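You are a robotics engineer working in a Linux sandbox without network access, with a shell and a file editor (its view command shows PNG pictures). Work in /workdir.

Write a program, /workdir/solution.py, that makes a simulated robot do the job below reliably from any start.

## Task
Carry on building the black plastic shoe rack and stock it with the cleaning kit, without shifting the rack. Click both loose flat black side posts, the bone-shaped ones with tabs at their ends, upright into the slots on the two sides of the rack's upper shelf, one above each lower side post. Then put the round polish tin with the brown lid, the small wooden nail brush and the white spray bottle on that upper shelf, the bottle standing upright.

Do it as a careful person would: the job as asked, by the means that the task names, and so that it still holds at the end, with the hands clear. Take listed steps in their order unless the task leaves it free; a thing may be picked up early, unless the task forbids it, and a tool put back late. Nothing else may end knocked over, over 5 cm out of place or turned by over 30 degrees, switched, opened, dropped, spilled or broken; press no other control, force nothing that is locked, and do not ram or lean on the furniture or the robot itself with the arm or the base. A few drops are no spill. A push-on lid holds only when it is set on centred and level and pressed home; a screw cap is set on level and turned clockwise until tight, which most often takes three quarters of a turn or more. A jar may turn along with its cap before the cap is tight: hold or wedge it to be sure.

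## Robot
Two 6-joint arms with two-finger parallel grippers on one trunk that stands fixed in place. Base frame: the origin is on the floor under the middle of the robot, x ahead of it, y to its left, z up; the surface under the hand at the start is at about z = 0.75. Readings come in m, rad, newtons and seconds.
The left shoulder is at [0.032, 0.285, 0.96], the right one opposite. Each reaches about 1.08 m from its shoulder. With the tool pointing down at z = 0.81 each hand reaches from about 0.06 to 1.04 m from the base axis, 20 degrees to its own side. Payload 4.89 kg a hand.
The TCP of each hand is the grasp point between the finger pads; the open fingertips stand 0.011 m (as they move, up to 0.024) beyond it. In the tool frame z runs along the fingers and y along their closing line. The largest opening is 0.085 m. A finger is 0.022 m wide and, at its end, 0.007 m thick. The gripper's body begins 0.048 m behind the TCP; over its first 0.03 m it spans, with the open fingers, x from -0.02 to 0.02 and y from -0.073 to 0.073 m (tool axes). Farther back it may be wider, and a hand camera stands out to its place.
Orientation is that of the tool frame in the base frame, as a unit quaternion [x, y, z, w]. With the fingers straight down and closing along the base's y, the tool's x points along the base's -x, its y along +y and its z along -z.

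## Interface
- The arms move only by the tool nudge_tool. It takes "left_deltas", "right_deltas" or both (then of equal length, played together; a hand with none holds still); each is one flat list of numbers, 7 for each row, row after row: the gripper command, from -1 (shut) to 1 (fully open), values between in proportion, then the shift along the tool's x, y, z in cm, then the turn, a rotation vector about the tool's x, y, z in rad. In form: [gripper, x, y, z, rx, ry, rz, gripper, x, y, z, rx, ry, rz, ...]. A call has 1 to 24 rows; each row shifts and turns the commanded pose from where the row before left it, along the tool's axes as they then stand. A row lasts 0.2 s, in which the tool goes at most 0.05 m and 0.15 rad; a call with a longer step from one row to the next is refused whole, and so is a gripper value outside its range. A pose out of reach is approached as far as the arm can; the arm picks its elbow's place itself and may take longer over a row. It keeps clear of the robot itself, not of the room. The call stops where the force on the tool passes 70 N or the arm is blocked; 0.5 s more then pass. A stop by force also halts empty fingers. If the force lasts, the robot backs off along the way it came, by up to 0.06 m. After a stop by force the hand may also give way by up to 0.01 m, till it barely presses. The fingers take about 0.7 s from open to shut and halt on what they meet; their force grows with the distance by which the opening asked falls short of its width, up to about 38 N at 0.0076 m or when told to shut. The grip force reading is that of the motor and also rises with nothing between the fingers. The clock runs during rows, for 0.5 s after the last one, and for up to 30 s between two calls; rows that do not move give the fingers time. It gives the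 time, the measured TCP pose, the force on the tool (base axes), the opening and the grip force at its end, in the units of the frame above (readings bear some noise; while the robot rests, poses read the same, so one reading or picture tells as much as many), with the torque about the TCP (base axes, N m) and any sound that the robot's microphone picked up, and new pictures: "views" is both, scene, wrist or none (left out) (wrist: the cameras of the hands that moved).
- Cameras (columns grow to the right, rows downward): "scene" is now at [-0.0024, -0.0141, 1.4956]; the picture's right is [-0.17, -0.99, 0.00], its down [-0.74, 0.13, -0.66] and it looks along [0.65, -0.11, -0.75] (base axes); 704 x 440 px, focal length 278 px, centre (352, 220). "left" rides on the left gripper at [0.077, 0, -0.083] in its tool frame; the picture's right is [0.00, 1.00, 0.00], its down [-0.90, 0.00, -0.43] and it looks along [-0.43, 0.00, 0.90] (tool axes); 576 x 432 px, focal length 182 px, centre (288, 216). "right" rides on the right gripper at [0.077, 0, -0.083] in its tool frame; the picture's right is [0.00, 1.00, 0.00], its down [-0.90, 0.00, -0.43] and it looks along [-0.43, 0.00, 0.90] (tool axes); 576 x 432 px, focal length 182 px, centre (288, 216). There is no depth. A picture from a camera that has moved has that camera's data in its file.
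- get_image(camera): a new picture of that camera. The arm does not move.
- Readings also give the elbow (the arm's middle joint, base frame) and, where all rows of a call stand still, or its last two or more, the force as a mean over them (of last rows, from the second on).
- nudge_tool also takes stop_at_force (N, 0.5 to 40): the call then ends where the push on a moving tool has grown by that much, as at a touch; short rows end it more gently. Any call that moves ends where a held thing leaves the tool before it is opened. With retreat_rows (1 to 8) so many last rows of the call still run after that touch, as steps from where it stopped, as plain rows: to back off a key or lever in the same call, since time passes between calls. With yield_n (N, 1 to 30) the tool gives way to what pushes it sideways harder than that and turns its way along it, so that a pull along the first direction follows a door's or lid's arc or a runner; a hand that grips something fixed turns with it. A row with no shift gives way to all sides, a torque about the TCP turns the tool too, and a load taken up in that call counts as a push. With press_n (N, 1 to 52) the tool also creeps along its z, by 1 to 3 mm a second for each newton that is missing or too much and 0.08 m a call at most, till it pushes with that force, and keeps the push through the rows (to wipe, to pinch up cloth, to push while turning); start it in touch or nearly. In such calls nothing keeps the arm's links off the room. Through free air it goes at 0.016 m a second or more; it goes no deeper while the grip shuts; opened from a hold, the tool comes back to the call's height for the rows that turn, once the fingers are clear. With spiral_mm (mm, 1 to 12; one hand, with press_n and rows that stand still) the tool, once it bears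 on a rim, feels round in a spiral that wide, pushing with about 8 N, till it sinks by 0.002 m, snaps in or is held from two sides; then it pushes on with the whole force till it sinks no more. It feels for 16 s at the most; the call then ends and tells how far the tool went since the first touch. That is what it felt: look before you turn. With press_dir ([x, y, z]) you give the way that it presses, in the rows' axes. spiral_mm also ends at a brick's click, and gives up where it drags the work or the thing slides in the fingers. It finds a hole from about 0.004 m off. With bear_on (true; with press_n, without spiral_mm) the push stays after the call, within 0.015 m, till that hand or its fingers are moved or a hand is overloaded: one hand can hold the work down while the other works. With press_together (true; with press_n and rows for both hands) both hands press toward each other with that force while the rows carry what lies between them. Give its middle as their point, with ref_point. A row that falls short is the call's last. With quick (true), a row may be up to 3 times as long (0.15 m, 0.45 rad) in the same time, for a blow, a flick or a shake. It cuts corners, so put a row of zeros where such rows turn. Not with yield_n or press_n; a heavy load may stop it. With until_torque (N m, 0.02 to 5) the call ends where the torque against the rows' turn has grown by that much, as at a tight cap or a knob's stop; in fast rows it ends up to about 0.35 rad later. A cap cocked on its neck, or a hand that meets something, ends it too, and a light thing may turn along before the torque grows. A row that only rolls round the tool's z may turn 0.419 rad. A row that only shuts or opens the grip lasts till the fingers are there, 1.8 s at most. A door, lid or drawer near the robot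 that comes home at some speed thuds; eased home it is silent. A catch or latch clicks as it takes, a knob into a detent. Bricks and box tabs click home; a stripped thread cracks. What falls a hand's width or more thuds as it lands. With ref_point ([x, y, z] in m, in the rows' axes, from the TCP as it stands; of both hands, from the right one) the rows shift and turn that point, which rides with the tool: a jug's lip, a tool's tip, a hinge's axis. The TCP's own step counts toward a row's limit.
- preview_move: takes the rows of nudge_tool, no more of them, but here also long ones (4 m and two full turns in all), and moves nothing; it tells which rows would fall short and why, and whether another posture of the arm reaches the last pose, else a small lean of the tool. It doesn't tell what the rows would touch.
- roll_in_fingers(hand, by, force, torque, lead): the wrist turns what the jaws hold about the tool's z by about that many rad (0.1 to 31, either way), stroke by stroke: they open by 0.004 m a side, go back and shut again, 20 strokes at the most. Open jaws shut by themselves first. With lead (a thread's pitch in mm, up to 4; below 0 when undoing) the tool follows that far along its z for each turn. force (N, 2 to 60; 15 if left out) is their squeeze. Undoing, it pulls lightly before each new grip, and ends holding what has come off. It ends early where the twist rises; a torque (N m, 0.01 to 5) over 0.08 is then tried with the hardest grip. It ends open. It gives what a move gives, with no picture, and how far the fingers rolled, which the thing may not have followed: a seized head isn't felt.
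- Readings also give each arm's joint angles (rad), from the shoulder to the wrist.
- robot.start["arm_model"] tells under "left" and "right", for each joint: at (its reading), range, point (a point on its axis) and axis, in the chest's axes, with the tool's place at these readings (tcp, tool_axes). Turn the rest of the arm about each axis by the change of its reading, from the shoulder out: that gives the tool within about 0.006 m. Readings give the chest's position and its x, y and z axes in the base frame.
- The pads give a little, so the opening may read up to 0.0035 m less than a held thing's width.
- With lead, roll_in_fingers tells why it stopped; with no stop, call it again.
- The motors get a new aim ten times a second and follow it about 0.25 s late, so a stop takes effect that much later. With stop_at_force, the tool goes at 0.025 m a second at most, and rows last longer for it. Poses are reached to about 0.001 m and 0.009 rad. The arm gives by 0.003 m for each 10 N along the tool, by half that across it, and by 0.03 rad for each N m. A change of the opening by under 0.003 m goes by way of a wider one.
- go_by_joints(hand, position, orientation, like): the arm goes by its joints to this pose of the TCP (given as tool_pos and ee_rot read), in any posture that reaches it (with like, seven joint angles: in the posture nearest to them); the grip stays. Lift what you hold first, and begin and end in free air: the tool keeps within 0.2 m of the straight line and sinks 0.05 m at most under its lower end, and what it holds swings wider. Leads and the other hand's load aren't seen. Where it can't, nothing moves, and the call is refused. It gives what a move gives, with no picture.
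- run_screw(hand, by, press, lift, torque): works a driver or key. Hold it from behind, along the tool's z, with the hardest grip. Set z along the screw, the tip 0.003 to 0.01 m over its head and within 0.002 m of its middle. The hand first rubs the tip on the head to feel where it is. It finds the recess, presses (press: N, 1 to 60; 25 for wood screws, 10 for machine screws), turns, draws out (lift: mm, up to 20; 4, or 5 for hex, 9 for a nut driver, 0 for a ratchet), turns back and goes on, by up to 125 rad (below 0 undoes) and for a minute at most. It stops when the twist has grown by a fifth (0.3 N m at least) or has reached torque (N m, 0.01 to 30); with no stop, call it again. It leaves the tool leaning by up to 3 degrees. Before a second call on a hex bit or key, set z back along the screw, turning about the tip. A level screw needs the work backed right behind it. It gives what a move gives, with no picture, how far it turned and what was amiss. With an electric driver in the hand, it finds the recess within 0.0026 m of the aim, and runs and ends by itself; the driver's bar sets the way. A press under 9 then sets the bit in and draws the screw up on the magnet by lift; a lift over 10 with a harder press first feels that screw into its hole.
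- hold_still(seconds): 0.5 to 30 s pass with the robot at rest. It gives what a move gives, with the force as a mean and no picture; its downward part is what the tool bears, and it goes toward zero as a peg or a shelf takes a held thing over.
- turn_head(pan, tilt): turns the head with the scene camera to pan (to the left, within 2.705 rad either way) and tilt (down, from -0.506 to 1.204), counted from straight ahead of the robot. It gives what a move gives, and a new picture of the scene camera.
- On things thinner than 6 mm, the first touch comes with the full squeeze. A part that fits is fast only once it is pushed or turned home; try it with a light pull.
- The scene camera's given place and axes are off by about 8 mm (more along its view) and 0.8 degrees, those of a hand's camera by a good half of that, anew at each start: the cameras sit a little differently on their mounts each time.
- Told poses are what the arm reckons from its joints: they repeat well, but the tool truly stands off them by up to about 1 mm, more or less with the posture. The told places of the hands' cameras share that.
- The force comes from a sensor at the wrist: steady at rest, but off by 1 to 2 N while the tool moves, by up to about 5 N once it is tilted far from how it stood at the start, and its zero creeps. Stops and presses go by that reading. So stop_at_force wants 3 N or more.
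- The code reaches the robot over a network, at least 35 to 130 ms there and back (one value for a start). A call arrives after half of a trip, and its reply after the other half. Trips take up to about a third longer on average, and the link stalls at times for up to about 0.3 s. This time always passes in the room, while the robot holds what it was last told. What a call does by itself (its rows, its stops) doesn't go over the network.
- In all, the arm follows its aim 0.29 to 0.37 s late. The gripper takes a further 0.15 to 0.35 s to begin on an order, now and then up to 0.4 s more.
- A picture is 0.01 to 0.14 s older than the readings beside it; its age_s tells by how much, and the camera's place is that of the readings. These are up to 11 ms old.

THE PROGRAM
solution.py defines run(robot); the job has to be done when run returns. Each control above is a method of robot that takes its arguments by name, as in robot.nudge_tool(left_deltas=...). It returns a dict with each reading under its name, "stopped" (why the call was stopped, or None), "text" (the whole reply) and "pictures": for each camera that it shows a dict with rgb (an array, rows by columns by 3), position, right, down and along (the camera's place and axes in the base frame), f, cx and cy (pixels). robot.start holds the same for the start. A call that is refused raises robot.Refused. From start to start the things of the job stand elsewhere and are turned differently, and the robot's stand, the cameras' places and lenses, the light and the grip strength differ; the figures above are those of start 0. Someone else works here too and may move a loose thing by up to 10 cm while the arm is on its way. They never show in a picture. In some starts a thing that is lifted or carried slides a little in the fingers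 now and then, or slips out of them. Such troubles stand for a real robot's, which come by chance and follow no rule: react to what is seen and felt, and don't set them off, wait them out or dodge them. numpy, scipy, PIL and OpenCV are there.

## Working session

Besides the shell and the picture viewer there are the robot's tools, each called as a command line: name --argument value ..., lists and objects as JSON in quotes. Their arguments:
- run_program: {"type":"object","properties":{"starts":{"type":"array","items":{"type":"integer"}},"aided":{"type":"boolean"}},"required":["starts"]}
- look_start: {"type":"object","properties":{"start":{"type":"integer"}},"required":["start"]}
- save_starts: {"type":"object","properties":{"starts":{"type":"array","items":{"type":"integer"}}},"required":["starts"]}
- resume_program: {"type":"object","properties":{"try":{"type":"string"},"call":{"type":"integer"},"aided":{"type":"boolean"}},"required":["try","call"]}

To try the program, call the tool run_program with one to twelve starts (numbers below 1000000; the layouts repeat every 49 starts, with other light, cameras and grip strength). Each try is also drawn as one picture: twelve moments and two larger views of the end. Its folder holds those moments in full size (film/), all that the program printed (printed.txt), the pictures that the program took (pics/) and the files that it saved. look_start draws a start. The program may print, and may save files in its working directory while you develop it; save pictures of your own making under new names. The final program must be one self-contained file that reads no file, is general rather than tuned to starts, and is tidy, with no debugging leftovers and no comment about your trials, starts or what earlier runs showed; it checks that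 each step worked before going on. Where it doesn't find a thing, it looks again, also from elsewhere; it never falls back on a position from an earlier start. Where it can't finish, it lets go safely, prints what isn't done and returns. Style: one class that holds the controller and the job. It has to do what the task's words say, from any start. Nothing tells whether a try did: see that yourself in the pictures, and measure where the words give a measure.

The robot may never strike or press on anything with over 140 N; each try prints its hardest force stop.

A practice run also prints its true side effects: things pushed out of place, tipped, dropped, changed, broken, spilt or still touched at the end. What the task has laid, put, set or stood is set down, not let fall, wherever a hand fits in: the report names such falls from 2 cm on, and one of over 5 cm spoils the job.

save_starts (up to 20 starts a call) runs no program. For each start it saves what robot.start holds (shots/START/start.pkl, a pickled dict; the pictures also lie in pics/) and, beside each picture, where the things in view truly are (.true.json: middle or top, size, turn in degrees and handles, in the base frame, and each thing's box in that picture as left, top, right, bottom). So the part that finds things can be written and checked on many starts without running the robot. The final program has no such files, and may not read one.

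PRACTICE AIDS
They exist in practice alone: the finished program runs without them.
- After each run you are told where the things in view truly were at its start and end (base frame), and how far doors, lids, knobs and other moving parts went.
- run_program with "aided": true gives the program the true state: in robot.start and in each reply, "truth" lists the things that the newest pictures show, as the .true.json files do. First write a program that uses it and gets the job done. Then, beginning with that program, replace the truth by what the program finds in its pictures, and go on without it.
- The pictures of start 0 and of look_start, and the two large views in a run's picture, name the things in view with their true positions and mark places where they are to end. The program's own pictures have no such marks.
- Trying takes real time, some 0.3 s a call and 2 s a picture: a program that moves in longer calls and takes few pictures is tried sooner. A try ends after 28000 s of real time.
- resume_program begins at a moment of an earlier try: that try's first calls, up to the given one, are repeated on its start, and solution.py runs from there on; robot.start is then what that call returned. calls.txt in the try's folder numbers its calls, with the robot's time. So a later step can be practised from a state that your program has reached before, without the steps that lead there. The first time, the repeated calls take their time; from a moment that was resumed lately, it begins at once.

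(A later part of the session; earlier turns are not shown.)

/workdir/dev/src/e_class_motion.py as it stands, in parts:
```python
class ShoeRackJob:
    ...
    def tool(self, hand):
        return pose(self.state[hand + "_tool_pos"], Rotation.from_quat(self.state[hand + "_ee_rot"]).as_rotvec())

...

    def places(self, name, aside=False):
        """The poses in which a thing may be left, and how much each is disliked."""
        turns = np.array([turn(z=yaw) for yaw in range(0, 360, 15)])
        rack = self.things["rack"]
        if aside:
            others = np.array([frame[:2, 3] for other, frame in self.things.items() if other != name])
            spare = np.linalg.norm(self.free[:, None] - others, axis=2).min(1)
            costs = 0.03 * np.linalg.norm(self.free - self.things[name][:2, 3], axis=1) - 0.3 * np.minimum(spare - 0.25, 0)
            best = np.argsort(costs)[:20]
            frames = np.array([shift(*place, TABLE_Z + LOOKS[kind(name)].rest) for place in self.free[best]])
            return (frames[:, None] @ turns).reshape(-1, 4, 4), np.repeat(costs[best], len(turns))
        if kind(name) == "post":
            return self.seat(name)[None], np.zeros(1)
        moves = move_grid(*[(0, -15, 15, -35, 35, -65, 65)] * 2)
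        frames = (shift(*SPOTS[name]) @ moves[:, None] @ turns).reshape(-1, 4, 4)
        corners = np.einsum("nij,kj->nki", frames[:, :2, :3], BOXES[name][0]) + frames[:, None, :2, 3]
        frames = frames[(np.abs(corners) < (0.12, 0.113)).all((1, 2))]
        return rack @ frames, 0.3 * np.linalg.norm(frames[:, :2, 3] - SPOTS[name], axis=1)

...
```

```bash
cd /workdir; cat dev/src/f_class_job.py dev/log_part.py dev/build.sh dev/lib.py
```

```text
    # ------------------------------------------------------------ looking

    def view(self, hand):
        """A picture from a hand, in which the robot's own parts are marked as hidden."""
        picture = self.robot.get_image(camera=hand)["pictures"][hand]
        if self.opening(hand) > FULL_OPENING - 0.001 and self.mounts[hand][1] < 0.95:
            self.mounts[hand] = max(self.mounts[hand], mount_error(make_view(picture)), key=second)
        view = make_view(picture, self.mounts[hand][0])
        hide_balls(view, np.vstack([np.delete(self.limb(hand), [14, 15], 0), self.limb(HANDS[hand == "left"])]))
        return view

    def on_table(self, view, what, centre=None, reach=0.16):
        """Sightings of a kind of thing on the table, near a point or anywhere."""
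        if centre is None:
            centre, reach = self.table.mean(0), np.ptp(self.table, axis=0).max() / 2
        if what != "rack":
            view = dict(view, hidden=view["hidden"] | cover(view, self.things["rack"], BOXES["rack"]))
        return [(frame, quality) for frame, quality in find(view, what, TABLE_Z, centre, reach)
                if np.all(frame[:2, 3] > self.table[0] - 0.01) and np.all(frame[:2, 3] < self.table[1] + 0.01)]

    def on_shelf(self, view, what):
        rack = self.things["rack"]
        return [(frame, quality) for frame, quality in find(view, what, SHELF_Z, rack[:2, 3], 0.15)
                if np.abs(apply(inverse(rack), frame[:3, 3])[:2]).max() < 0.13]

    def survey(self, wanted):
        """Finds the rack and the loose things, from further places as long as a wanted one is missing."""
        for hand in HANDS:
            self.park(hand)
        views = [self.view(hand) for hand in HANDS]
        if self.table is None:
            self.table, self.free = map_table(views)
        sightings = collections.defaultdict(list)
        found = self.take_stock(views, sightings)
        for place, hand in itertools.product(VANTAGES[1:], HANDS):
            goal = vantage(hand, *place)
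            if not set(wanted) <= found and self.clearance(hand, goal[None], FULL_OPENING)[0] > 0.02:
                self.travel(hand, goal)
                found = self.take_stock([self.view(hand)], sightings)
                self.park(hand)
        if not set(wanted) <= found:
            raise RuntimeError("not found: " + ", ".join(sorted(set(wanted) - found)))

    def take_stock(self, views, sightings):
        """Adds what some pictures show to the sightings and notes the best of them; returns the names found."""
        sightings["rack"] += [sighting for view in views for sighting in self.on_table(view, "rack")]
        if sightings["rack"]:
            rack = max(sightings["rack"], key=second)[0]
            if "rack" not in self.things or distance(rack, self.things["rack"]) > 0.02:
                self.things["rack"] = rack
        if "rack" not in self.things:
            return set()
        for view, what in itertools.product(views, GRIPS):
            sightings[what] += self.on_table(view, what)
            if what in SPOTS and what not in self.done and all(post in self.done for post in POSTS):
                sightings[what] += self.on_shelf(view, what)
        found = {name: max(sightings[name], key=second)[0] for name in SPOTS if sightings[name]}
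        posts = []
        for frame, _ in sorted(sightings["post"], key=second, reverse=True):
            if all(distance(frame, other) > 0.04 for other in posts):
                posts.append(frame)
        loose = [name for name in POSTS if name not in self.done]
        posts = sorted(posts[:len(loose)], key=lambda frame: -frame[1, 3])
        if len(posts) == len(loose):
            found.update(zip(loose, posts))
        self.things.update(found)
        self.done = [name for name in self.done if name not in found]
        return {"rack", *found}

    def look_closely(self, hand, name):
        """Measures a thing from nearby, and notes where the bottle stands if that shows as well."""
        view, old = self.view(hand), self.things[name]
        if name == "bottle":
            frame, found, seen = refit_bottle(view, old, 24)
            sightings = [(frame, found)] if found > 0.6 and seen > 0.4 else []
        elif old[2, 3] > SHELF_Z - 0.01:
            sightings = self.on_shelf(view, kind(name))
        else:
            sightings = self.on_table(view, kind(name), old[:2, 3])
        if not sightings:
            raise RuntimeError(f"the {name} is not where it was")
        frame = sightings[0][0]
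        if name in SPOTS and angle(frame, old) > 90:
            frame = frame @ turn(z=180)
        self.things[name] = frame

    def holds(self, hand):
        if hand not in self.held:
            return False
        narrowest, widest = GRIPS[kind(self.held[hand][0])].width
        return narrowest < self.opening(hand) < widest

    def measure_post(self, hand, view):
        """Measures how the post sits in the fingers; returns the share of its outline that was found."""
        name, hold = self.held[hand]
        pivot = GRIPS["post"].place @ shift(z=-0.022)
        moves = move_grid(np.arange(-15, 15.1, 0.75), (-1, 0, 1), np.arange(-4, 4.1, 1))
        guesses = [view["tool"] @ hold @ pivot @ turn(y=pitch) @ inverse(pivot) for pitch in range(-12, 13, 2)]
        guess, _ = max((scan(view, view["rgb"], POST, g, moves, signed=False, gap=2, strong=20) for g in guesses), key=second)
        frame, found, _ = fit(view, view["rgb"], POST, guess, (3, 2, 3, 3, 4, 3), (6, 4, 3, 2, 2), signed=False, faint=3)
        if found > 0.55:
            self.held[hand] = name, inverse(view["tool"]) @ frame
        return found

    def measure_slots(self, hand, view):
        """Corrects the rack's pose by where the slots show under the held post; tells how well they do."""
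        name, hold = self.held[hand]
        view = dict(view, hidden=view["hidden"] | cover(view, view["tool"] @ hold, POST))
        image = np.sqrt(220 * view["grey"])
        slots = self.things["rack"] @ SLOT_PLACE[name.split()[0]]
        guess, _ = scan(view, image, SLOTS, slots, move_grid(*[np.arange(-12, 12.1, 0.5)] * 2), gap=1.2, strong=15)
        frame, found, seen = fit(view, image, SLOTS, guess, (2, 2, 0, 0, 0, 0), (2, 2, 2), faint=3)
        if found * seen > 0.55:
            self.things["rack"] = frame @ inverse(slots) @ self.things["rack"]
        return found * seen

    # ------------------------------------------------------------ handling

    def pick(self, name, aside=False):
        """Looks at a thing from close by, grips and lifts it; returns the hand, or None if there is no room."""
        grip = GRIPS[kind(name)]
        for _ in range(4):
            choice = self.choose_grasp(name, aside)
            if choice is None:
                return None
            hand, grasp, hold = choice
            planned = self.things[name]
            self.park(HANDS[hand == "left"])
            self.travel(hand, planned @ grasp @ shift(z=-APPROACH))
            self.look_closely(hand, name)
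            goal = self.things[name] @ grasp
            if (distance(planned, self.things[name]) < 0.02 and angle(planned, self.things[name]) < 15
                    and self.pick_room(hand, name, goal[None])[0] > 0.003):
                break
        else:
            raise RuntimeError(f"the {name} does not stay in one place")
        self.set_grip(hand, grip.opening)
        self.move(hand, goal @ shift(z=-0.055))
        if self.feel(hand, goal):
            raise RuntimeError(f"the fingers met something on the way to the {name}")
        self.set_grip(hand, 0)
        self.held[hand] = name, hold
        if self.holds(hand):
            self.move(hand, shift(z=LIFT) @ self.tool(hand), step=0.01)
        if not self.holds(hand):
            raise RuntimeError(f"the {name} is not in the fingers")
        del self.things[name]
        if kind(name) == "post":
            self.measure_post(hand, self.view(hand))
        return hand

    def let_go(self, hand):
        """Opens the fingers and draws them back."""
        name, hold = self.held.pop(hand)
        self.things[name] = self.tool(hand) @ hold
        self.set_grip(hand, GRIPS[kind(name)].release)
        self.move(hand, self.tool(hand) @ shift(z=-APPROACH), step=0.01)
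        self.set_grip(hand, FULL_OPENING)

    def set_down(self, hand, aside=False):
        """Lowers what a hand holds till the shelf, or a clear part of the table, bears it."""
        name, hold = self.held[hand]
        place, merit = self.choose_place(hand, name, hold, aside)
        if merit < -0.5:
            raise RuntimeError(f"there is no room to set the {name} down")
        self.travel(hand, shift(z=LIFT) @ place @ inverse(hold))
        self.view(hand)
        self.move(hand, shift(z=0.02) @ place @ inverse(hold))
        if not self.feel(hand, shift(z=-0.012) @ place @ inverse(hold), force=3, step=0.002) or not self.holds(hand):
            raise RuntimeError(f"the {name} did not come to rest")
        self.let_go(hand)
        self.things[name] = place
        self.look_closely(hand, name)

    def click_in(self, hand):
        """Lines the held post's tabs up with their slots and presses it home."""
        name = self.held[hand][0]

        def station(offset):
            return self.seat(name) @ offset @ inverse(self.held[hand][1])

        self.travel(hand, station(BESIDE_SLOTS))
        if self.measure_post(hand, self.view(hand)) < 0.55:
            raise RuntimeError(f"the {name} does not show in the fingers")
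        self.move(hand, station(OVER_SLOTS), step=0.015)
        view = self.view(hand)
        if self.measure_slots(hand, view) < 0.55:
            raise RuntimeError("the slots do not show")
        for _ in range(2):
            self.move(hand, station(shift(x=-TAB_LENGTH - 0.005)))
        self.feel(hand, station(shift(x=-0.006)), force=3, step=0.002)
        self.nudge(hand, np.zeros((10, 6)), press_n=20, spiral_mm=3, press_dir=(-self.tool(hand)[2, :3]).tolist())
        short = self.tool(hand)[2, 3] - station(np.eye(4))[2, 3]
        if "snap" not in self.state["text"] or short > 0.003:
            raise RuntimeError(f"the {name} did not click in")
        self.let_go(hand)
        self.things[name] = self.seat(name)
        self.view(hand)

    # ------------------------------------------------------------ the job

    def do(self, name):
        """Brings one thing to its place, from wherever it is."""
        if not self.held:
            self.survey(["rack", name] + ["bottle"] * ("bottle" not in self.done))
            if not self.pick(name):
                helper = name != "bottle" and self.pick("bottle", aside=True)
                if not helper:
                    raise RuntimeError(f"there is no room to grip the {name}")
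                return self.set_down(helper, aside=True)
        hand = next(iter(self.held))
        if self.held[hand][0] != name:
            return self.set_down(hand, aside=True)
        if kind(name) == "post":
            self.click_in(hand)
        else:
            self.set_down(hand)
        self.done.append(name)

    def recover(self):
        """Gets the hands clear of whatever they were at."""
        for hand in HANDS:
            if self.holds(hand):
                self.feel(hand, shift(z=0.03) @ self.tool(hand), force=8)
            elif distance(self.tool(hand), vantage(hand, *VANTAGES[0])) > 0.05:
                self.held.pop(hand, None)
                self.set_grip(hand, max(0.06, self.opening(hand) + 0.01))
                back = self.tool(hand) @ shift(z=-0.06)
                before, after = self.clearance(hand, np.array([self.tool(hand), back]), FULL_OPENING)
                if before < 0.03 and after > min(before, 0.01):
                    self.feel(hand, back, force=8)
                self.set_grip(hand, FULL_OPENING)

    def attempt(self, action, *arguments):
        """Runs a step; if it goes wrong, says so and gets clear."""
        try:
            action(*arguments)
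        except (RuntimeError, self.robot.Refused) as trouble:
            print(trouble)
            with contextlib.suppress(self.robot.Refused):
                self.recover()

    def run(self):
        tries = collections.Counter()
        while len(self.done) < len(STEPS):
            name = next(name for name in STEPS if name not in self.done)
            tries[name] += 1
            if tries[name] > TRIES:
                break
            self.attempt(self.do, name)
        for hand in list(self.held):
            self.attempt(self.set_down, hand, True)
        for hand in HANDS:
            self.attempt(self.park, hand)
        left = [name for name in STEPS if name not in self.done]
        print("not done: " + ", ".join(left) if left else "both posts are clicked in and the kit is on the shelf")


def run(robot):
    ShoeRackJob(robot).run()


# ---- development only
import pickle, time
class Logged:
    def __init__(s, robot): s.r=robot; s.start=robot.start; s.Refused=robot.Refused; s.n=0; s.log=[]; s.truth={}; s.t=0
    def __getattr__(s, k):
        def call(**kw):
            r=getattr(s.r,k)(**kw); s.n+=1; s.t=r.get('time_s',s.t)
            s.log.append((k,kw,{a:({c:{x:y for x,y in p.items() if x!='rgb'} for c,p in b.items()} if a=='pictures' and b else b) for a,b in r.items()}))
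            for t in r.get('truth') or []:
                if 'centre' in t and k=='get_image': s.truth.setdefault(s.n,[]).append(t)
            heard=[l for l in r['text'].split('\n') if 'heard' in l or 'spiral' in l or 'since the first' in l]
            if r.get('stopped') or heard: say('   ! ',r.get('stopped'),*heard)
            return r
        return call
def mm(F): return '(%.1f %.1f %.1f | %.1f)'%(*(F[:3,3]*1000),heading(F))
def six(a,b):
    D=inverse(a)@b; return np.round(np.concatenate([D[:3,3]*1000,np.degrees(rotvec(D))]),1).tolist()
def say(*a): print('[%d %.0fs]'%(R.n,R.t),*a)
def wrap(name,after):
    f=getattr(ShoeRackJob,name)
    def g(self,*a,**k):
        old=(dict(self.things),dict(self.held)); r=f(self,*a,**k); after(self,old,r,*a); return r
    setattr(ShoeRackJob,name,g)
wrap('survey',lambda j,o,r,*a: say('survey',*[n+mm(F) for n,F in j.things.items() if n not in o[0] or distance(F,o[0][n])>0.008],'cal',[round(m[1],2) for m in j.mounts.values()]))
wrap('look_closely',lambda j,o,r,h,n: say('close',n,mm(j.things[n]),six(o[0][n],j.things[n])))
wrap('choose_grasp',lambda j,o,r,n,*a: say('grasp',n,r and (r[0],round(np.degrees(np.arctan2(-r[2][0,2],-r[2][2,2]))),round(heading(r[1]@r[2])))))
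wrap('measure_post',lambda j,o,r,h,v: say('inhand %.2f'%r,six(o[1][h][1],j.held[h][1]),'open %.4f'%j.opening(h)))
wrap('measure_slots',lambda j,o,r,h,v: say('slots %.2f'%r,six(o[0]['rack'],j.things['rack'])[:2]))
def pose_note(j,h):
    if h in j.held:
        n,hold=j.held[h]; F=j.tool(h)@hold
        return six(j.seat(n),F) if 'post' in n else mm(F)
    return ''
wrap('feel',lambda j,o,r,h,g: say('feel',r,six(g,j.tool(h))[:3],pose_note(j,h)))
_let=ShoeRackJob.let_go
def let(j,h): say('let go',pose_note(j,h),'open %.4f'%j.opening(h),j.state[h+'_contact_force']); _let(j,h)
ShoeRackJob.let_go=let
_rb=refit_bottle
def refit_bottle(*a):
    r=_rb(*a); say('bottlefit %.2f %.2f'%r[1:]); return r
def run(robot):
    global R
    R=Logged(robot); t=time.process_time()
    try: ShoeRackJob(R).run()
    finally:
        pickle.dump((R.log,{k:v for k,v in robot.start.items() if k!='pictures'}),open('log.pkl','wb')); say('cpu %.0f'%(time.process_time()-t))
cd /workdir/dev; cat src/[a-z]_*.py > /workdir/solution.py; [ "$1" = final ] || cat log_part.py >> /workdir/solution.py; python3 -m py_compile /workdir/solution.py; wc -l /workdir/solution.py
import glob,pickle,os,sys
from PIL import Image
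def load_src(*names):
    return ''.join(open('/workdir/dev/src/'+n).read() for n in names)
PARTS=[os.path.basename(f) for f in sorted(glob.glob('/workdir/dev/src/[a-z]_*.py'))]
exec(compile(load_src(*PARTS),'sol','exec'))
np.set_printoptions(precision=3,suppress=True,linewidth=170)
def L(f): return pickle.load(open(f,'rb'))
def datasets(): return {int(f.split('start')[1].split('/')[0]):L(f) for f in sorted(glob.glob('/workdir/runs/01[12]_start*/data.pkl'))}
def save(im,f='/workdir/dev/v.png'): Image.fromarray(im).save(f)
def mont(ims,cols):
    h=max(i.shape[0] for i in ims); w=max(i.shape[1] for i in ims)
    M=np.zeros(((len(ims)+cols-1)//cols*h,cols*w,3),np.uint8)
    for i,im in enumerate(ims): M[i//cols*h:i//cols*h+im.shape[0],i%cols*w:i%cols*w+im.shape[1]]=im
    return M
def draw(view,items,S=2,crop=None,g=0.7,text='',size=None):
    """items: list of (frame,shape,colour)"""
    im=(255*(np.clip(view['rgb'],0,255)/255)**g).astype(np.uint8)
    pts=[]
    for fr,sh,col in items:
        p,n=(outline if isinstance(sh,list) else edge_points)(view,fr,sh); pts.append((project(view,apply(fr,p)),col))
    if crop=='auto':
        a=np.vstack([p for p,_ in pts]); c=(a.min(0)+a.max(0))/2; r=np.ptp(a,axis=0).max()/2*1.15+5
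        crop=[int(c[0]-r),int(c[1]-r),int(c[0]-r)+int(2*r),int(c[1]-r)+int(2*r)]
    if crop is None: crop=[0,0,im.shape[1],im.shape[0]]
    if size: S=size/(crop[2]-crop[0])
    M=np.array([[S,0,(0.5-crop[0])*S-0.5],[0,S,(0.5-crop[1])*S-0.5]])
    im=cv2.warpAffine(im,M,(int(round((crop[2]-crop[0])*S)),int(round((crop[3]-crop[1])*S))),flags=cv2.INTER_CUBIC)
    for p,col in pts:
        for u in p@M[:,:2].T+M[:,2]:
            if np.abs(u).max()<1e4: cv2.circle(im,(int(round(u[0])),int(round(u[1]))),1 if S>2.5 else 0,col,-1)
    cv2.putText(im,text,(3,14),0,0.45,(255,0,0),1)
    return im
def rectify(view,frame,w,h,res,g=0.7):
    u=(np.arange(w)-w/2+0.5)*res; v=-(np.arange(h)-h/2+0.5)*res
    X=np.stack([*np.meshgrid(u,v),np.zeros((h,w))],-1); uv=project(view,apply(frame,X)).astype(np.float32)
    im=cv2.remap(view['rgb'],uv[...,0],uv[...,1],cv2.INTER_CUBIC)
    return (255*(np.clip(im,0,255)/255)**g).astype(np.uint8)
def grid(im,res,step=0.01):
    im=im.copy(); h,w=im.shape[:2]; ov=im.copy(); n=step/res
    for k in range(-40,41):
        x=int(round(w/2+k*n-0.5)); y=int(round(h/2-k*n-0.5)); c=(0,255,0) if k==0 else (255,0,0)
        if 0<=x<w: cv2.line(ov,(x,0),(x,h),c,1); cv2.putText(im,str(int(round(k*step*1000))),(x+2,12),0,0.4,(255,255,0),1)
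        if 0<=y<h: cv2.line(ov,(0,y),(w,y),c,1); cv2.putText(im,str(int(round(k*step*1000))),(2,y-2),0,0.4,(255,255,0),1)
    return cv2.addWeighted(im,0.75,ov,0.25,0)
def d6(a,b):
    D=inverse(a)@b; return np.concatenate([D[:3,3]*1000,np.degrees(rotvec(D))])
```

```bash
cd /workdir/dev; python3 - <<'E'
s=open('log_part.py').read()
s=s.replace("def say(*a): print('[%d %.0fs]'%(R.n,R.t),*a)","""import builtins
def say(*a):
    with open('trace.txt','a') as f: builtins.print('[%d %.0fs]'%(R.n,R.t),*a,file=f)
def print(*a): say('PRINT',*a); builtins.print('[%d]'%R.n,*a)""")
open('log_part.py','w').write(s)
E
sh build.sh
```

```text
1047 /workdir/solution.py
```

run_program --starts '[1,3,10,13,17,48]'

```text
start 1: the program ran to its end; ended at 253 s after 110 calls; force stops 0; side effects: none; picture: runs/014_start1/film.png
truly, at the start (base frame, m): middle rack shelf middle [0.842, -0.077, 0.906], turned -88.0 degrees; brown shoe polish tin middle [0.67, 0.37, 0.76], turned -90.0 degrees; middle rack shelf top [0.842, -0.077, 0.915], turned -88.0 degrees; nail brush middle [0.93, 0.25, 0.767], turned -147.0 degrees; shoe cleaner spray bottle middle [0.483, 0.018, 0.872], turned 45.0 degrees; spray trigger middle [0.464, -0.001, 0.948], turned to -0.0 degrees (shut 0.0, open 20.0); lower side post middle [0.791, -0.2, 0.832], turned -88.0 degrees
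truly, at the end (base frame, m): middle rack shelf middle [0.842, -0.077, 0.906], turned -88.0 degrees; brown shoe polish tin middle [0.769, -0.121, 0.925], turned -165.0 degrees; middle rack shelf top [0.842, -0.077, 0.915], turned -88.0 degrees; nail brush middle [0.829, -0.048, 0.932], turned -178.0 degrees; shoe cleaner spray bottle middle [0.892, -0.121, 1.037], turned 17.0 degrees; loose side post middle [0.793, -0.2, 0.98], turned -88.0 degrees
truly, parts that move: spray trigger turns from 0 (shut) to 20 (open) degrees: -0 at the start, -0 to -0 on the way, -0 at the end
[110] both posts are clicked in and the kit is on the shelf

start 3: the program ran to its end; ended at 286 s after 122 calls; force stops 0; side effects: none; picture: runs/014_start3/film.png
truly, at the start (base frame, m): middle rack shelf middle [0.842, -0.077, 0.906], turned -88.0 degrees; brown shoe polish tin middle [0.67, 0.37, 0.76], turned -90.0 degrees; middle rack shelf top [0.842, -0.077, 0.915], turned -88.0 degrees; nail brush middle [0.971, 0.129, 0.767], turned -70.0 degrees; shoe cleaner spray bottle middle [0.391, -0.203, 0.872], turned -6.0 degrees; spray trigger middle [0.364, -0.2, 0.948], turned to -0.0 degrees (shut 0.0, open 20.0); loose side post middle [0.489, 0.243, 0.754], turned -80.0 degrees
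truly, at the end (base frame, m): middle rack shelf middle [0.842, -0.078, 0.906], turned -88.0 degrees; brown shoe polish tin middle [0.768, -0.121, 0.925], turned -164.0 degrees; middle rack shelf top [0.842, -0.078, 0.915], turned -88.0 degrees; nail brush middle [0.829, -0.047, 0.932], turned 2.0 degrees; shoe cleaner spray bottle middle [0.89, -0.119, 1.037], turned 17.0 degrees; loose side post middle [0.792, -0.201, 0.98], turned -88.0 degrees
truly, parts that move: spray trigger turns from 0 (shut) to 20 (open) degrees: -0 at the start, -0 to -0 on the way, -0 at the end
[100] the right hand did not get through: stopped in row 13 (right hand): the held thing left the tool; the commanded pose is now the measured one
[122] both posts are clicked in and the kit is on the shelf

start 10: the program ran to its end; ended at 254 s after 109 calls; force stops 0; side effects: none; picture: runs/014_start10/film.png
truly, at the start (base frame, m): middle rack shelf middle [0.842, -0.077, 0.906], turned -88.0 degrees; brown shoe polish tin middle [0.67, 0.37, 0.76], turned -90.0 degrees; middle rack shelf top [0.842, -0.077, 0.915], turned -88.0 degrees; nail brush middle [0.804, 0.121, 0.767], turned -94.0 degrees; shoe cleaner spray bottle middle [0.371, -0.001, 0.872], turned -70.0 degrees; spray trigger middle [0.362, 0.024, 0.948], turned to -0.0 degrees (shut 0.0, open 20.0)
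truly, at the end (base frame, m): middle rack shelf middle [0.841, -0.076, 0.906], turned -89.0 degrees; brown shoe polish tin middle [0.769, -0.12, 0.925], turned -147.0 degrees; middle rack shelf top [0.841, -0.076, 0.915], turned -89.0 degrees; nail brush middle [0.83, -0.046, 0.932], turned 2.0 degrees; shoe cleaner spray bottle middle [0.889, -0.118, 1.037], turned 17.0 degrees; loose side post middle [0.79, -0.199, 0.98], turned -88.0 degrees
truly, parts that move: spray trigger turns from 0 (shut) to 20 (open) degrees: -0 at the start, -0 to -0 on the way, -0 at the end
[109] both posts are clicked in and the kit is on the shelf

start 13: the program crashed; ended at 27 s after 11 calls; force stops 0; side effects: spray is still touched; picture: runs/014_start13/film.png
truly, at the start (base frame, m): middle rack shelf middle [0.892, -0.127, 0.906], turned -88.0 degrees; brown shoe polish tin middle [0.72, 0.32, 0.76], turned -90.0 degrees; middle rack shelf top [0.892, -0.127, 0.915], turned -88.0 degrees; nail brush middle [0.732, 0.218, 0.767], turned -176.0 degrees; shoe cleaner spray bottle middle [0.724, 0.062, 0.872], turned -154.0 degrees
truly, at the end (base frame, m): middle rack shelf middle [0.892, -0.127, 0.906], turned -88.0 degrees; brown shoe polish tin middle [0.72, 0.32, 0.76], turned -90.0 degrees; middle rack shelf top [0.892, -0.127, 0.915], turned -88.0 degrees; nail brush middle [0.732, 0.218, 0.767], turned -176.0 degrees; shoe cleaner spray bottle middle [0.723, 0.062, 0.913], turned -154.0 degrees; lower side post middle [0.834, -0.008, 0.832], turned -88.0 degrees; loose side post middle [0.539, 0.193, 0.754], turned -80.0 degrees; bottom rack shelf middle [0.891, -0.127, 0.758], turned -88.0 degrees; brown polish lid middle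 [0.72, 0.32, 0.769], turned -90.0 degrees; lower side post middle [0.841, -0.25, 0.832], turned -88.0 degrees; loose side post middle [0.537, -0.365, 0.754], turned 110.0 degrees
truly, parts that move: spray trigger turns from 0 (shut) to 20 (open) degrees: -0 at the start, -0 to -0 on the way, -0 at the end
Traceback (most recent call last):
  File "solution.py", line 1045, in run
    try: ShoeRackJob(R).run()
         ~~~~~~~~~~~~~~~~~~^^
  File "solution.py", line 986, in run
    self.attempt(self.do, name)
    ~~~~~~~~~~~~^^^^^^^^^^^^^^^
  File "solution.py", line 973, in attempt
    action(*arguments)
    ~~~~~~^^^^^^^^^^^^
  File "solution.py", line 946, in do
    return self.set_down(helper, aside=True)
           ~~~~~~~~~~~~~^^^^^^^^^^^^^^^^^^^^
  File "solution.py", line 899, in set_down
    place, merit = self.choose_place(hand, name, hold, aside)
                   ~~~~~~~~~~~~~~~~~^^^^^^^^^^^^^^^^^^^^^^^^^
  File "solution.py", line 711, in choose_place
    frames, costs = self.places(name, aside)
                    ~~~~~~~~~~~^^^^^^^^^^^^^
  File "solution.py", line 697, in places
    costs = 0.03 * np.linalg.norm(self.free - self.things[name][:2, 3], axis=1) - 0.3 * np.minimum(spare - 0.25, 0)
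                                              ~~~~~~~~~~~^^^^^^
KeyError: 'bottle'

start 17: the program ran to its end; ended at 267 s after 112 calls; force stops 0; side effects: none; picture: runs/014_start17/film.png
truly, at the start (base frame, m): middle rack shelf middle [0.842, -0.127, 0.906], turned -88.0 degrees; brown shoe polish tin middle [0.67, 0.32, 0.76], turned -90.0 degrees; middle rack shelf top [0.842, -0.127, 0.915], turned -88.0 degrees; nail brush middle [0.759, 0.336, 0.767], turned 103.0 degrees; shoe cleaner spray bottle middle [0.434, -0.204, 0.872], turned 135.0 degrees; spray trigger middle [0.453, -0.222, 0.948], turned to -0.0 degrees (shut 0.0, open 20.0); loose side post middle [0.487, -0.365, 0.754], turned 110.0 degrees
truly, at the end (base frame, m): middle rack shelf middle [0.841, -0.125, 0.906], turned -88.0 degrees; brown shoe polish tin middle [0.769, -0.169, 0.925], turned -148.0 degrees; middle rack shelf top [0.841, -0.125, 0.915], turned -88.0 degrees; nail brush middle [0.829, -0.096, 0.932], turned -14.0 degrees; shoe cleaner spray bottle middle [0.888, -0.172, 1.037], turned 32.0 degrees; loose side post middle [0.791, -0.248, 0.98], turned -89.0 degrees; brown polish lid middle [0.769, -0.169, 0.934], turned -148.0 degrees
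truly, parts that move: spray trigger turns from 0 (shut) to 20 (open) degrees: -0 at the start, -0 to -0 on the way, -0 at the end
[112] both posts are clicked in and the kit is on the shelf

start 48: the program crashed; ended at 191 s after 80 calls; force stops 0; side effects: spray is still touched; picture: runs/014_start48/film.png
truly, at the start (base frame, m): middle rack shelf middle [0.792, -0.127, 0.906], turned -88.0 degrees; brown shoe polish tin middle [0.62, 0.32, 0.76], turned -90.0 degrees; middle rack shelf top [0.792, -0.127, 0.915], turned -88.0 degrees; nail brush middle [0.971, 0.282, 0.767], turned -80.0 degrees; shoe cleaner spray bottle middle [0.523, -0.202, 0.872], turned 2.0 degrees; spray trigger middle [0.497, -0.203, 0.948], turned to -0.0 degrees (shut 0.0, open 20.0)
truly, at the end (base frame, m): middle rack shelf middle [0.791, -0.127, 0.906], turned -88.0 degrees; brown shoe polish tin middle [0.718, -0.172, 0.925], turned -146.0 degrees; middle rack shelf top [0.791, -0.127, 0.915], turned -88.0 degrees; nail brush middle [0.971, 0.282, 0.767], turned -80.0 degrees; shoe cleaner spray bottle middle [0.523, -0.202, 0.912], turned 2.0 degrees; spray trigger middle [0.497, -0.203, 0.988], turned to -0.0 degrees (shut 0.0, open 20.0); brown polish lid middle [0.718, -0.172, 0.934], turned -146.0 degrees; loose side post middle [0.734, -0.008, 0.98], turned -88.0 degrees; lower side post middle [0.741, -0.25, 0.832], turned -88.0 degrees; lower side post middle [0.734, -0.008, 0.832], turned -88.0 degrees; bottom rack shelf middle [0.791, -0.127, 0.758], turned -88.0 degrees
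truly, parts that move: spray trigger turns from 0 (shut) to 20 (open) degrees: -0 at the start, -0 to -0 on the way, -0 at the end
Traceback (most recent call last):
  File "solution.py", line 1045, in run
    try: ShoeRackJob(R).run()
         ~~~~~~~~~~~~~~~~~~^^
  File "solution.py", line 986, in run
    self.attempt(self.do, name)
    ~~~~~~~~~~~~^^^^^^^^^^^^^^^
  File "solution.py", line 973, in attempt
    action(*arguments)
    ~~~~~~^^^^^^^^^^^^
  File "solution.py", line 946, in do
    return self.set_down(helper, aside=True)
           ~~~~~~~~~~~~~^^^^^^^^^^^^^^^^^^^^
  File "solution.py", line 899, in set_down
    place, merit = self.choose_place(hand, name, hold, aside)
                   ~~~~~~~~~~~~~~~~~^^^^^^^^^^^^^^^^^^^^^^^^^
  File "solution.py", line 711, in choose_place
    frames, costs = self.places(name, aside)
                    ~~~~~~~~~~~^^^^^^^^^^^^^
  File "solution.py", line 697, in places
    costs = 0.03 * np.linalg.norm(self.free - self.things[name][:2, 3], axis=1) - 0.3 * np.minimum(spare - 0.25, 0)
                                              ~~~~~~~~~~~^^^^^^
KeyError: 'bottle'
```

```bash
cd /workdir; cat runs/014_start3/trace.txt; echo; cat runs/014_start17/trace.txt
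```

```text
[4 7s] survey rack(840.0 -77.0 915.0 | 1.9) tin(671.6 370.1 750.0 | 1.0) brush(974.7 128.5 750.0 | 111.6) bottle(398.0 -203.6 750.0 | -5.8) left post(489.9 243.3 752.6 | -20.4) right post(485.1 -315.1 752.6 | 13.4) cal [0.72, 0.88]
[4 7s] grasp left post ('left', 18, 0)
[6 14s] close left post (488.8 243.2 752.6 | -20.4) [-0.9, -0.5, 0.0, 0.0, 0.0, -0.0]
[9 21s] feel False [-0.1, 0.2, 0.8] 
[12 25s] inhand 0.90 [-0.5, -0.1, 0.3, -0.0, -0.0, 0.1] open 0.0423
[15 37s] inhand 0.93 [-2.7, 0.1, -0.7, 0.3, -1.3, 0.1] open 0.0423
[17 40s] slots 1.00 [2.8, -0.1]
[20 45s] feel False [-0.9, 0.4, 0.6] [-5.0, 0.3, -0.2, -0.1, 0.1, 0.1]
[21 48s]    !  stopped in row 10 (left hand): it sank and bears again, or is held from two sides; the commanded pose is now the measured one the left tool went since the first touch: [0.0001, -0.0004, -0.0018] heard: snap
[21 48s] let go [-0.5, 0.2, 0.5, 0.1, 2.8, 0.2] open 0.0423 [1.8, -2.5, -1.9]
[29 63s] survey cal [0.87, 0.88]
[29 63s] grasp right post ('right', 18, 0)
[31 71s] close right post (485.6 -314.5 752.6 | 13.4) [0.7, 0.4, 0.0, 0.0, 0.0, -0.0]
[34 78s] feel False [1.1, -0.3, 0.6] 
[37 82s] inhand 0.89 [1.0, -0.2, 0.4, 0.4, 0.1, 0.1] open 0.0428
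[40 94s] inhand 0.87 [0.3, 0.4, -0.2, -0.3, -0.0, -0.1] open 0.0428
[42 97s] slots 1.00 [-0.7, 0.4]
[45 102s] feel False [-0.5, 0.0, -0.7] [-5.6, 0.1, 0.7, 0.2, -0.4, 0.3]
[46 105s]    !  stopped in row 10 (right hand): it sank and bears again, or is held from two sides; the commanded pose is now the measured one the right tool went since the first touch: [0.0001, -0.0001, -0.0024] heard: snap
[46 105s] let go [-0.7, 0.2, 2.0, 0.2, 3.3, 0.2] open 0.0428 [0.7, -0.8, 3.8]
[54 119s] survey cal [0.87, 0.89]
[54 119s] grasp tin ('left', 12, 15)
[56 130s] close tin (670.4 370.0 750.0 | 0.9) [-1.5, 0.4, 0.0, 0.0, 0.0, 0.3]
[59 136s] feel False [0.0, 0.5, -0.4] 
[66 154s]    !  stopped in row 13 (left hand): the force on the tool changed by as much as was asked; the commanded pose now lies on the row's line, as far along as the tool got
[66 154s] feel True [-2.5, 0.0, -12.5] (768.4 -121.0 915.8 | -58.0)
[66 154s] let go (768.4 -121.0 915.8 | -58.0) open 0.0765 [0.3, 0.1, 0.2]
[70 159s] close tin (768.6 -121.1 915.0 | -1.0) [0.1, 0.0, 0.0, 0.0, 0.0, 57.1]
[73 164s] survey cal [0.87, 0.9]
[73 164s] grasp brush ('left', 24, 180)
[75 175s] close brush (971.2 129.2 750.0 | 110.3) [2.6, 3.4, 0.0, 0.0, 0.0, -1.7]
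[78 181s] feel False [0.1, 0.0, 0.3] 
[85 200s]    !  stopped in row 13 (left hand): the force on the tool changed by as much as was asked; the commanded pose now lies on the row's line, as far along as the tool got
[85 200s] feel True [-4.3, -0.2, -10.6] (828.7 -47.0 914.4 | 1.8)
[85 200s] let go (828.7 -47.0 914.4 | 1.8) open 0.0356 [0.4, 0.3, 1.3]
[89 206s] close brush (829.4 -46.5 915.0 | 2.1) [0.3, 0.5, 0.0, 0.0, 0.0, 0.2]
[92 212s] survey cal [0.87, 0.9]
[92 212s] grasp bottle ('right', -32, 0)
[94 222s] bottlefit 0.87 1.00
[94 222s] close bottle (398.9 -203.2 750.0 | -5.6) [0.8, 0.4, 0.0, 0.0, 0.0, 0.4]
[97 228s] feel False [0.3, -0.4, -0.3] 
[100 236s]    !  stopped in row 13 (right hand): the held thing left the tool; the commanded pose is now the measured one heard: thud
[100 236s] PRINT the right hand did not get through: stopped in row 13 (right hand): the held thing left the tool; the commanded pose is now the measured one
[105 244s] survey bottle(433.2 -181.5 750.0 | -22.7) cal [0.87, 0.92]
[105 244s] grasp bottle ('right', 32, 0)
[107 253s] bottlefit 0.92 1.00
[107 253s] close bottle (430.5 -180.4 750.0 | -22.5) [-3.0, -0.0, 0.0, 0.0, 0.0, 0.1]
[110 260s] feel False [0.8, -0.8, 0.6] 
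[117 275s]    !  stopped in row 10 (right hand): the force on the tool changed by as much as was asked; the commanded pose now lies on the row's line, as far along as the tool got
[117 275s] feel True [-9.8, 0.5, -15.8] (892.0 -118.9 921.6 | 16.9)
[117 275s] let go (892.0 -118.9 921.6 | 16.9) open 0.0248 [2.1, 1.6, -1.4]
[121 281s] bottlefit 0.91 1.00
[121 281s] close bottle (897.0 -116.5 915.0 | 16.8) [4.2, 2.2, 0.0, 0.0, 0.0, -0.1]
[122 286s] PRINT both posts are clicked in and the kit is on the shelf
[122 286s] cpu 44

[4 6s] survey rack(842.6 -127.8 915.0 | 1.5) tin(670.2 319.6 750.0 | -0.3) brush(758.3 335.6 750.0 | 103.6) bottle(428.5 -197.0 750.0 | -44.7) left post(487.6 194.0 752.6 | -20.5) right post(485.7 -363.7 752.6 | 13.1) cal [0.73, 0.92]
[4 6s] grasp left post ('left', 18, 0)
[6 14s] close left post (488.1 193.2 752.6 | -20.8) [0.8, -0.6, 0.0, 0.0, 0.0, -0.2]
[9 21s] feel False [0.3, -1.0, 0.3] 
[12 25s] inhand 0.87 [1.0, -0.0, 0.2, 0.1, -0.1, -0.2] open 0.0427
[16 38s] inhand 0.78 [0.6, -0.1, -2.0, 0.2, 1.3, -0.1] open 0.0427
[18 41s] slots 1.00 [-1.8, 0.3]
[21 45s]    !  stopped in row 5 (left hand): the force on the tool changed by as much as was asked; the commanded pose now lies on the row's line, as far along as the tool got
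[21 45s] feel True [8.3, 0.4, -2.6] [-14.8, 0.3, -0.2, -0.1, 0.3, -0.0]
[22 51s]    !  stopped in row 10 (left hand): it sank and bears again, or is held from two sides; the commanded pose is now the measured one the left tool went since the first touch: [0.0, -0.0019, -0.0152] heard: snap
[22 51s] let go [-0.3, 0.2, -1.5, 0.0, 2.4, -0.1] open 0.0427 [-1.4, 0.0, 1.7]
[30 65s] survey cal [0.88, 0.93]
[30 65s] grasp right post ('right', 18, 0)
[32 73s] close right post (485.6 -364.6 752.6 | 13.1) [-0.3, -1.0, 0.0, 0.0, 0.0, -0.1]
[35 80s] feel False [-0.6, -0.3, 0.5] 
[38 84s] inhand 0.95 [-0.4, -0.0, -0.1, 0.2, -0.2, 0.4] open 0.0425
[41 95s] inhand 0.87 [0.3, 0.0, 0.2, -0.1, -0.3, 0.1] open 0.0425
[43 98s] slots 1.00 [1.5, 1.3]
[46 103s] feel False [0.5, 0.3, -0.0] [-6.5, 0.5, -0.2, 0.3, -0.0, -0.2]
[47 106s]    !  stopped in row 10 (right hand): it sank and bears again, or is held from two sides; the commanded pose is now the measured one the right tool went since the first touch: [-0.0005, 0.0003, -0.0015] heard: snap
[47 106s] let go [-0.5, -0.2, 0.4, 0.4, 2.0, 0.0] open 0.0425 [0.1, -0.5, 7.5]
[55 121s] survey cal [0.88, 0.93]
[55 121s] grasp tin ('left', 12, 0)
[57 131s] close tin (669.7 319.8 750.0 | 0.1) [0.6, 0.3, 0.0, 0.0, 0.0, 0.7]
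[60 137s] feel False [-0.4, 0.2, -0.2] 
[67 155s]    !  stopped in row 12 (left hand): the force on the tool changed by as much as was asked; the commanded pose now lies on the row's line, as far along as the tool got
[67 155s] feel True [-2.3, 0.6, -12.8] (768.7 -169.5 916.0 | -58.2)
[67 155s] let go (768.7 -169.5 916.0 | -58.2) open 0.0775 [-0.5, 0.1, 1.4]
[71 160s] close tin (768.5 -169.8 915.0 | 0.8) [-0.2, 0.2, 0.0, 0.0, 0.0, 59.3]
[74 166s] survey cal [0.88, 0.93]
[74 166s] grasp brush ('left', 12, 0)
[77 179s] close brush (759.0 336.2 750.0 | 102.7) [0.8, -1.4, 0.0, 0.0, 0.0, -0.3]
[80 186s] feel False [-0.1, -0.2, 1.2] 
[87 205s]    !  stopped in row 11 (left hand): the force on the tool changed by as much as was asked; the commanded pose now lies on the row's line, as far along as the tool got
[87 205s] feel True [-3.3, 0.3, -14.2] (829.9 -96.3 917.6 | -13.6)
[87 205s] let go (829.9 -96.3 917.6 | -13.6) open 0.0355 [0.9, -0.3, 0.8]
[91 211s] close brush (828.7 -96.4 915.0 | -13.7) [-0.8, -0.1, 0.0, 0.0, 0.0, -0.2]
[94 217s] survey cal [0.91, 0.93]
[94 217s] grasp bottle ('right', -20, 0)
[96 228s] bottlefit 0.85 1.00
[96 228s] close bottle (428.3 -198.5 750.0 | -44.7) [1.2, -1.2, 0.0, 0.0, 0.0, 0.2]
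[99 234s] feel False [-0.1, 1.0, 0.3] 
[106 252s]    !  stopped in row 14 (right hand): the force on the tool changed by as much as was asked; the commanded pose now lies on the row's line, as far along as the tool got
[106 252s] feel True [4.6, -0.7, -10.8] (893.5 -168.7 914.7 | -148.4)
[106 252s] let go (893.5 -168.7 914.7 | -148.4) open 0.0247 [-0.8, 0.5, 0.0]
[110 258s] bottlefit 0.88 1.00
[110 258s] close bottle (894.9 -166.7 915.0 | -148.1) [-2.9, -2.0, 0.0, 0.0, 0.0, 0.4]
[112 267s] PRINT both posts are clicked in and the kit is on the shelf
[112 267s] cpu 38
```

View /workdir/runs/014_start3/film.png

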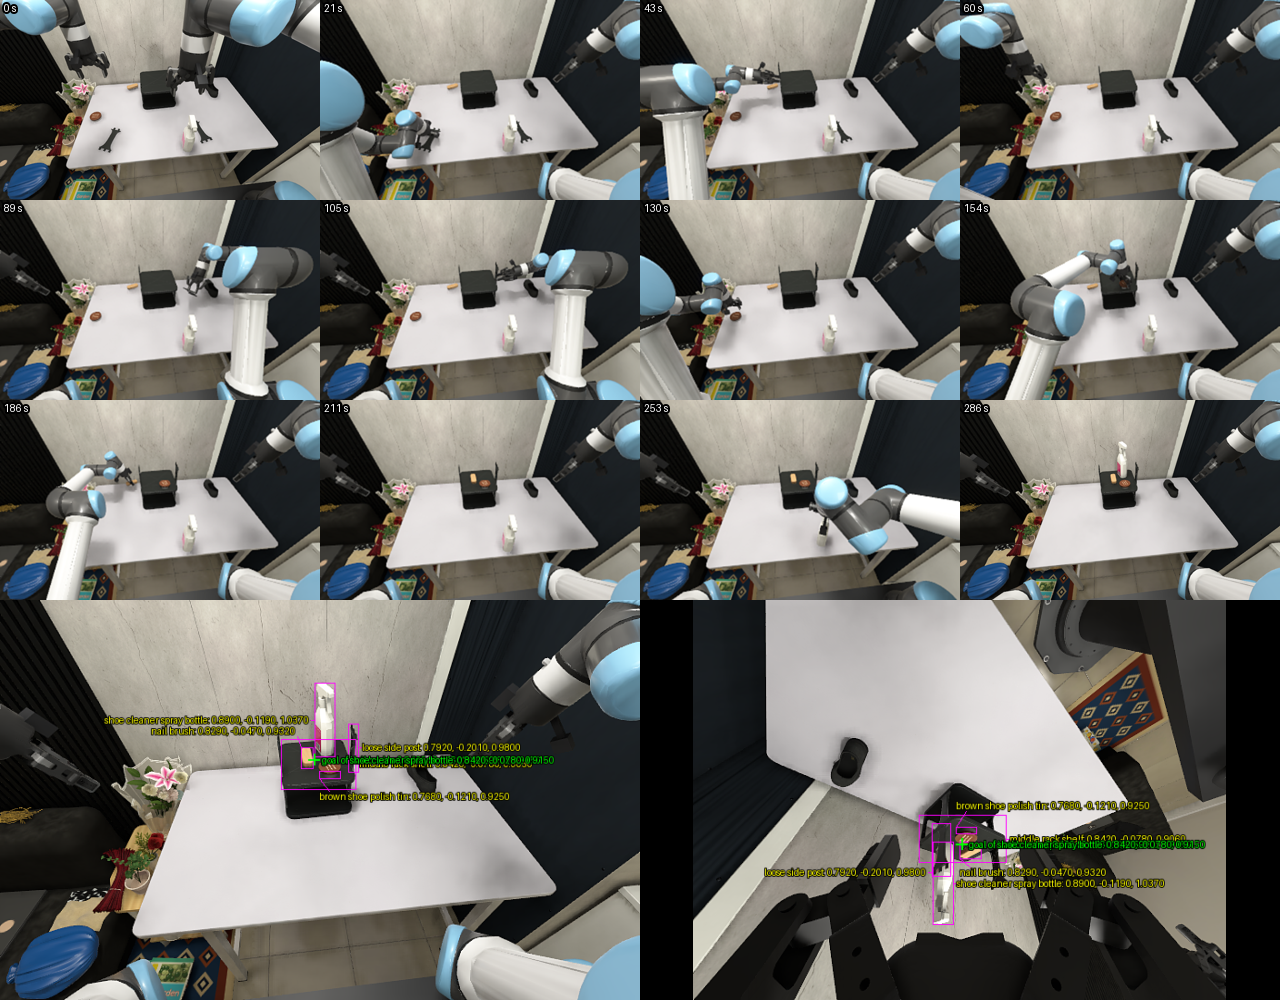

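```bash
cd /workdir/dev; python3 - <<'E'
s=open('src/e_class_motion.py').read()
s=s.replace("def places(self, name, aside=False):","def places(self, hand, name, aside=False):")
s=s.replace("""            costs = 0.03 * np.linalg.norm(self.free - self.things[name][:2, 3], axis=1) - 0.3 * np.minimum(spare - 0.25, 0)
""","""            away = np.linalg.norm(self.free - self.things.get(name, self.tool(hand))[:2, 3], axis=1)
            costs = 0.03 * away - 0.3 * np.minimum(spare - 0.25, 0)
""")
s=s.replace("self.places(name, aside)","self.places(hand, name, aside)")
open('src/e_class_motion.py','w').write(s)
E
sh build.sh; python3 - <<'E'
import pickle,numpy as np
log,st=pickle.load(open('/workdir/runs/014_start3/log.pkl','rb'))
for i in range(96,102):
    k,kw,r=log[i]; print(i+1,k,r['time_s'],r.get('right_tool_pos'),r.get('right_opening'),r.get('right_contact_force'),r.get('right_wrist_torque'))
print(log[99][2]['text'])
E
```

```text
1048 /workdir/solution.py
97 nudge_tool 228.2 [0.3988, -0.2035, 0.9874] 0.0704 [-2.8, -1.0, -0.6] [0.09, -0.31, -0.09]
98 nudge_tool 230.1 [0.3989, -0.2036, 0.9874] 0.0252 [-2.8, -1.0, -1.0] [0.07, -0.26, -0.07]
99 nudge_tool 232.2 [0.3985, -0.2037, 1.0271] 0.0252 [-3.4, -1.0, -5.0] [0.09, -0.34, -0.11]
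100 nudge_tool 235.8 [0.4522, -0.1697, 1.1808] 0.0 [-2.8, -0.2, -1.1] [0.03, -0.29, -0.13]
101 nudge_tool 237.6 [0.4518, -0.1698, 1.1806] 0.0604 [-2.3, -0.9, -0.4] [0.1, -0.27, -0.16]
102 nudge_tool 238.9 [0.4518, -0.1698, 1.1806] 0.0853 [-2.3, -0.8, -0.5] [0.1, -0.28, -0.16]
time_s: 235.8
left_tool_pos: [0.4699, 0.4, 1.1779]
left_ee_rot: [0.336, 0.922, -0.066, 0.18]
left_contact_force: [0.9, -0.3, -0.7]
left_wrist_torque: [-0.02, 0.07, -0.04]
left_opening: 0.0853
left_gripper_force: 0.1
left_joint angles: [-0.515, -0.422, 0.0, 1.89, 1.609, 1.211, -1.187]
left_elbow: [-0.0881, 0.3278, 1.348]
right_tool_pos: [0.4522, -0.1697, 1.1808]
right_ee_rot: [0.334, 0.902, 0.092, -0.257]
right_contact_force: [-2.8, -0.2, -1.1]
right_wrist_torque: [0.03, -0.29, -0.13]
right_opening: 0.0
right_gripper_force: 16.1
right_joint angles: [0.07, 0.044, 0.0, 1.417, 1.044, 1.197, 0.698]
right_elbow: [0.0781, -0.412, 1.3851]
right joints allow a turn about the tool's z of: [2.269, -3.665]
chest position: [0.0003, 0.0, 0.9602]
chest axes: [[1.0, -0.0001, -0.0002], [0.0001, 1.0, 0.0], [0.0002, 0.0, 1.0]]
head pan, tilt: [-0.106, 0.756]
heard: thud
stopped in row 13 (right hand): the held thing left the tool; the commanded pose is now the measured one
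```

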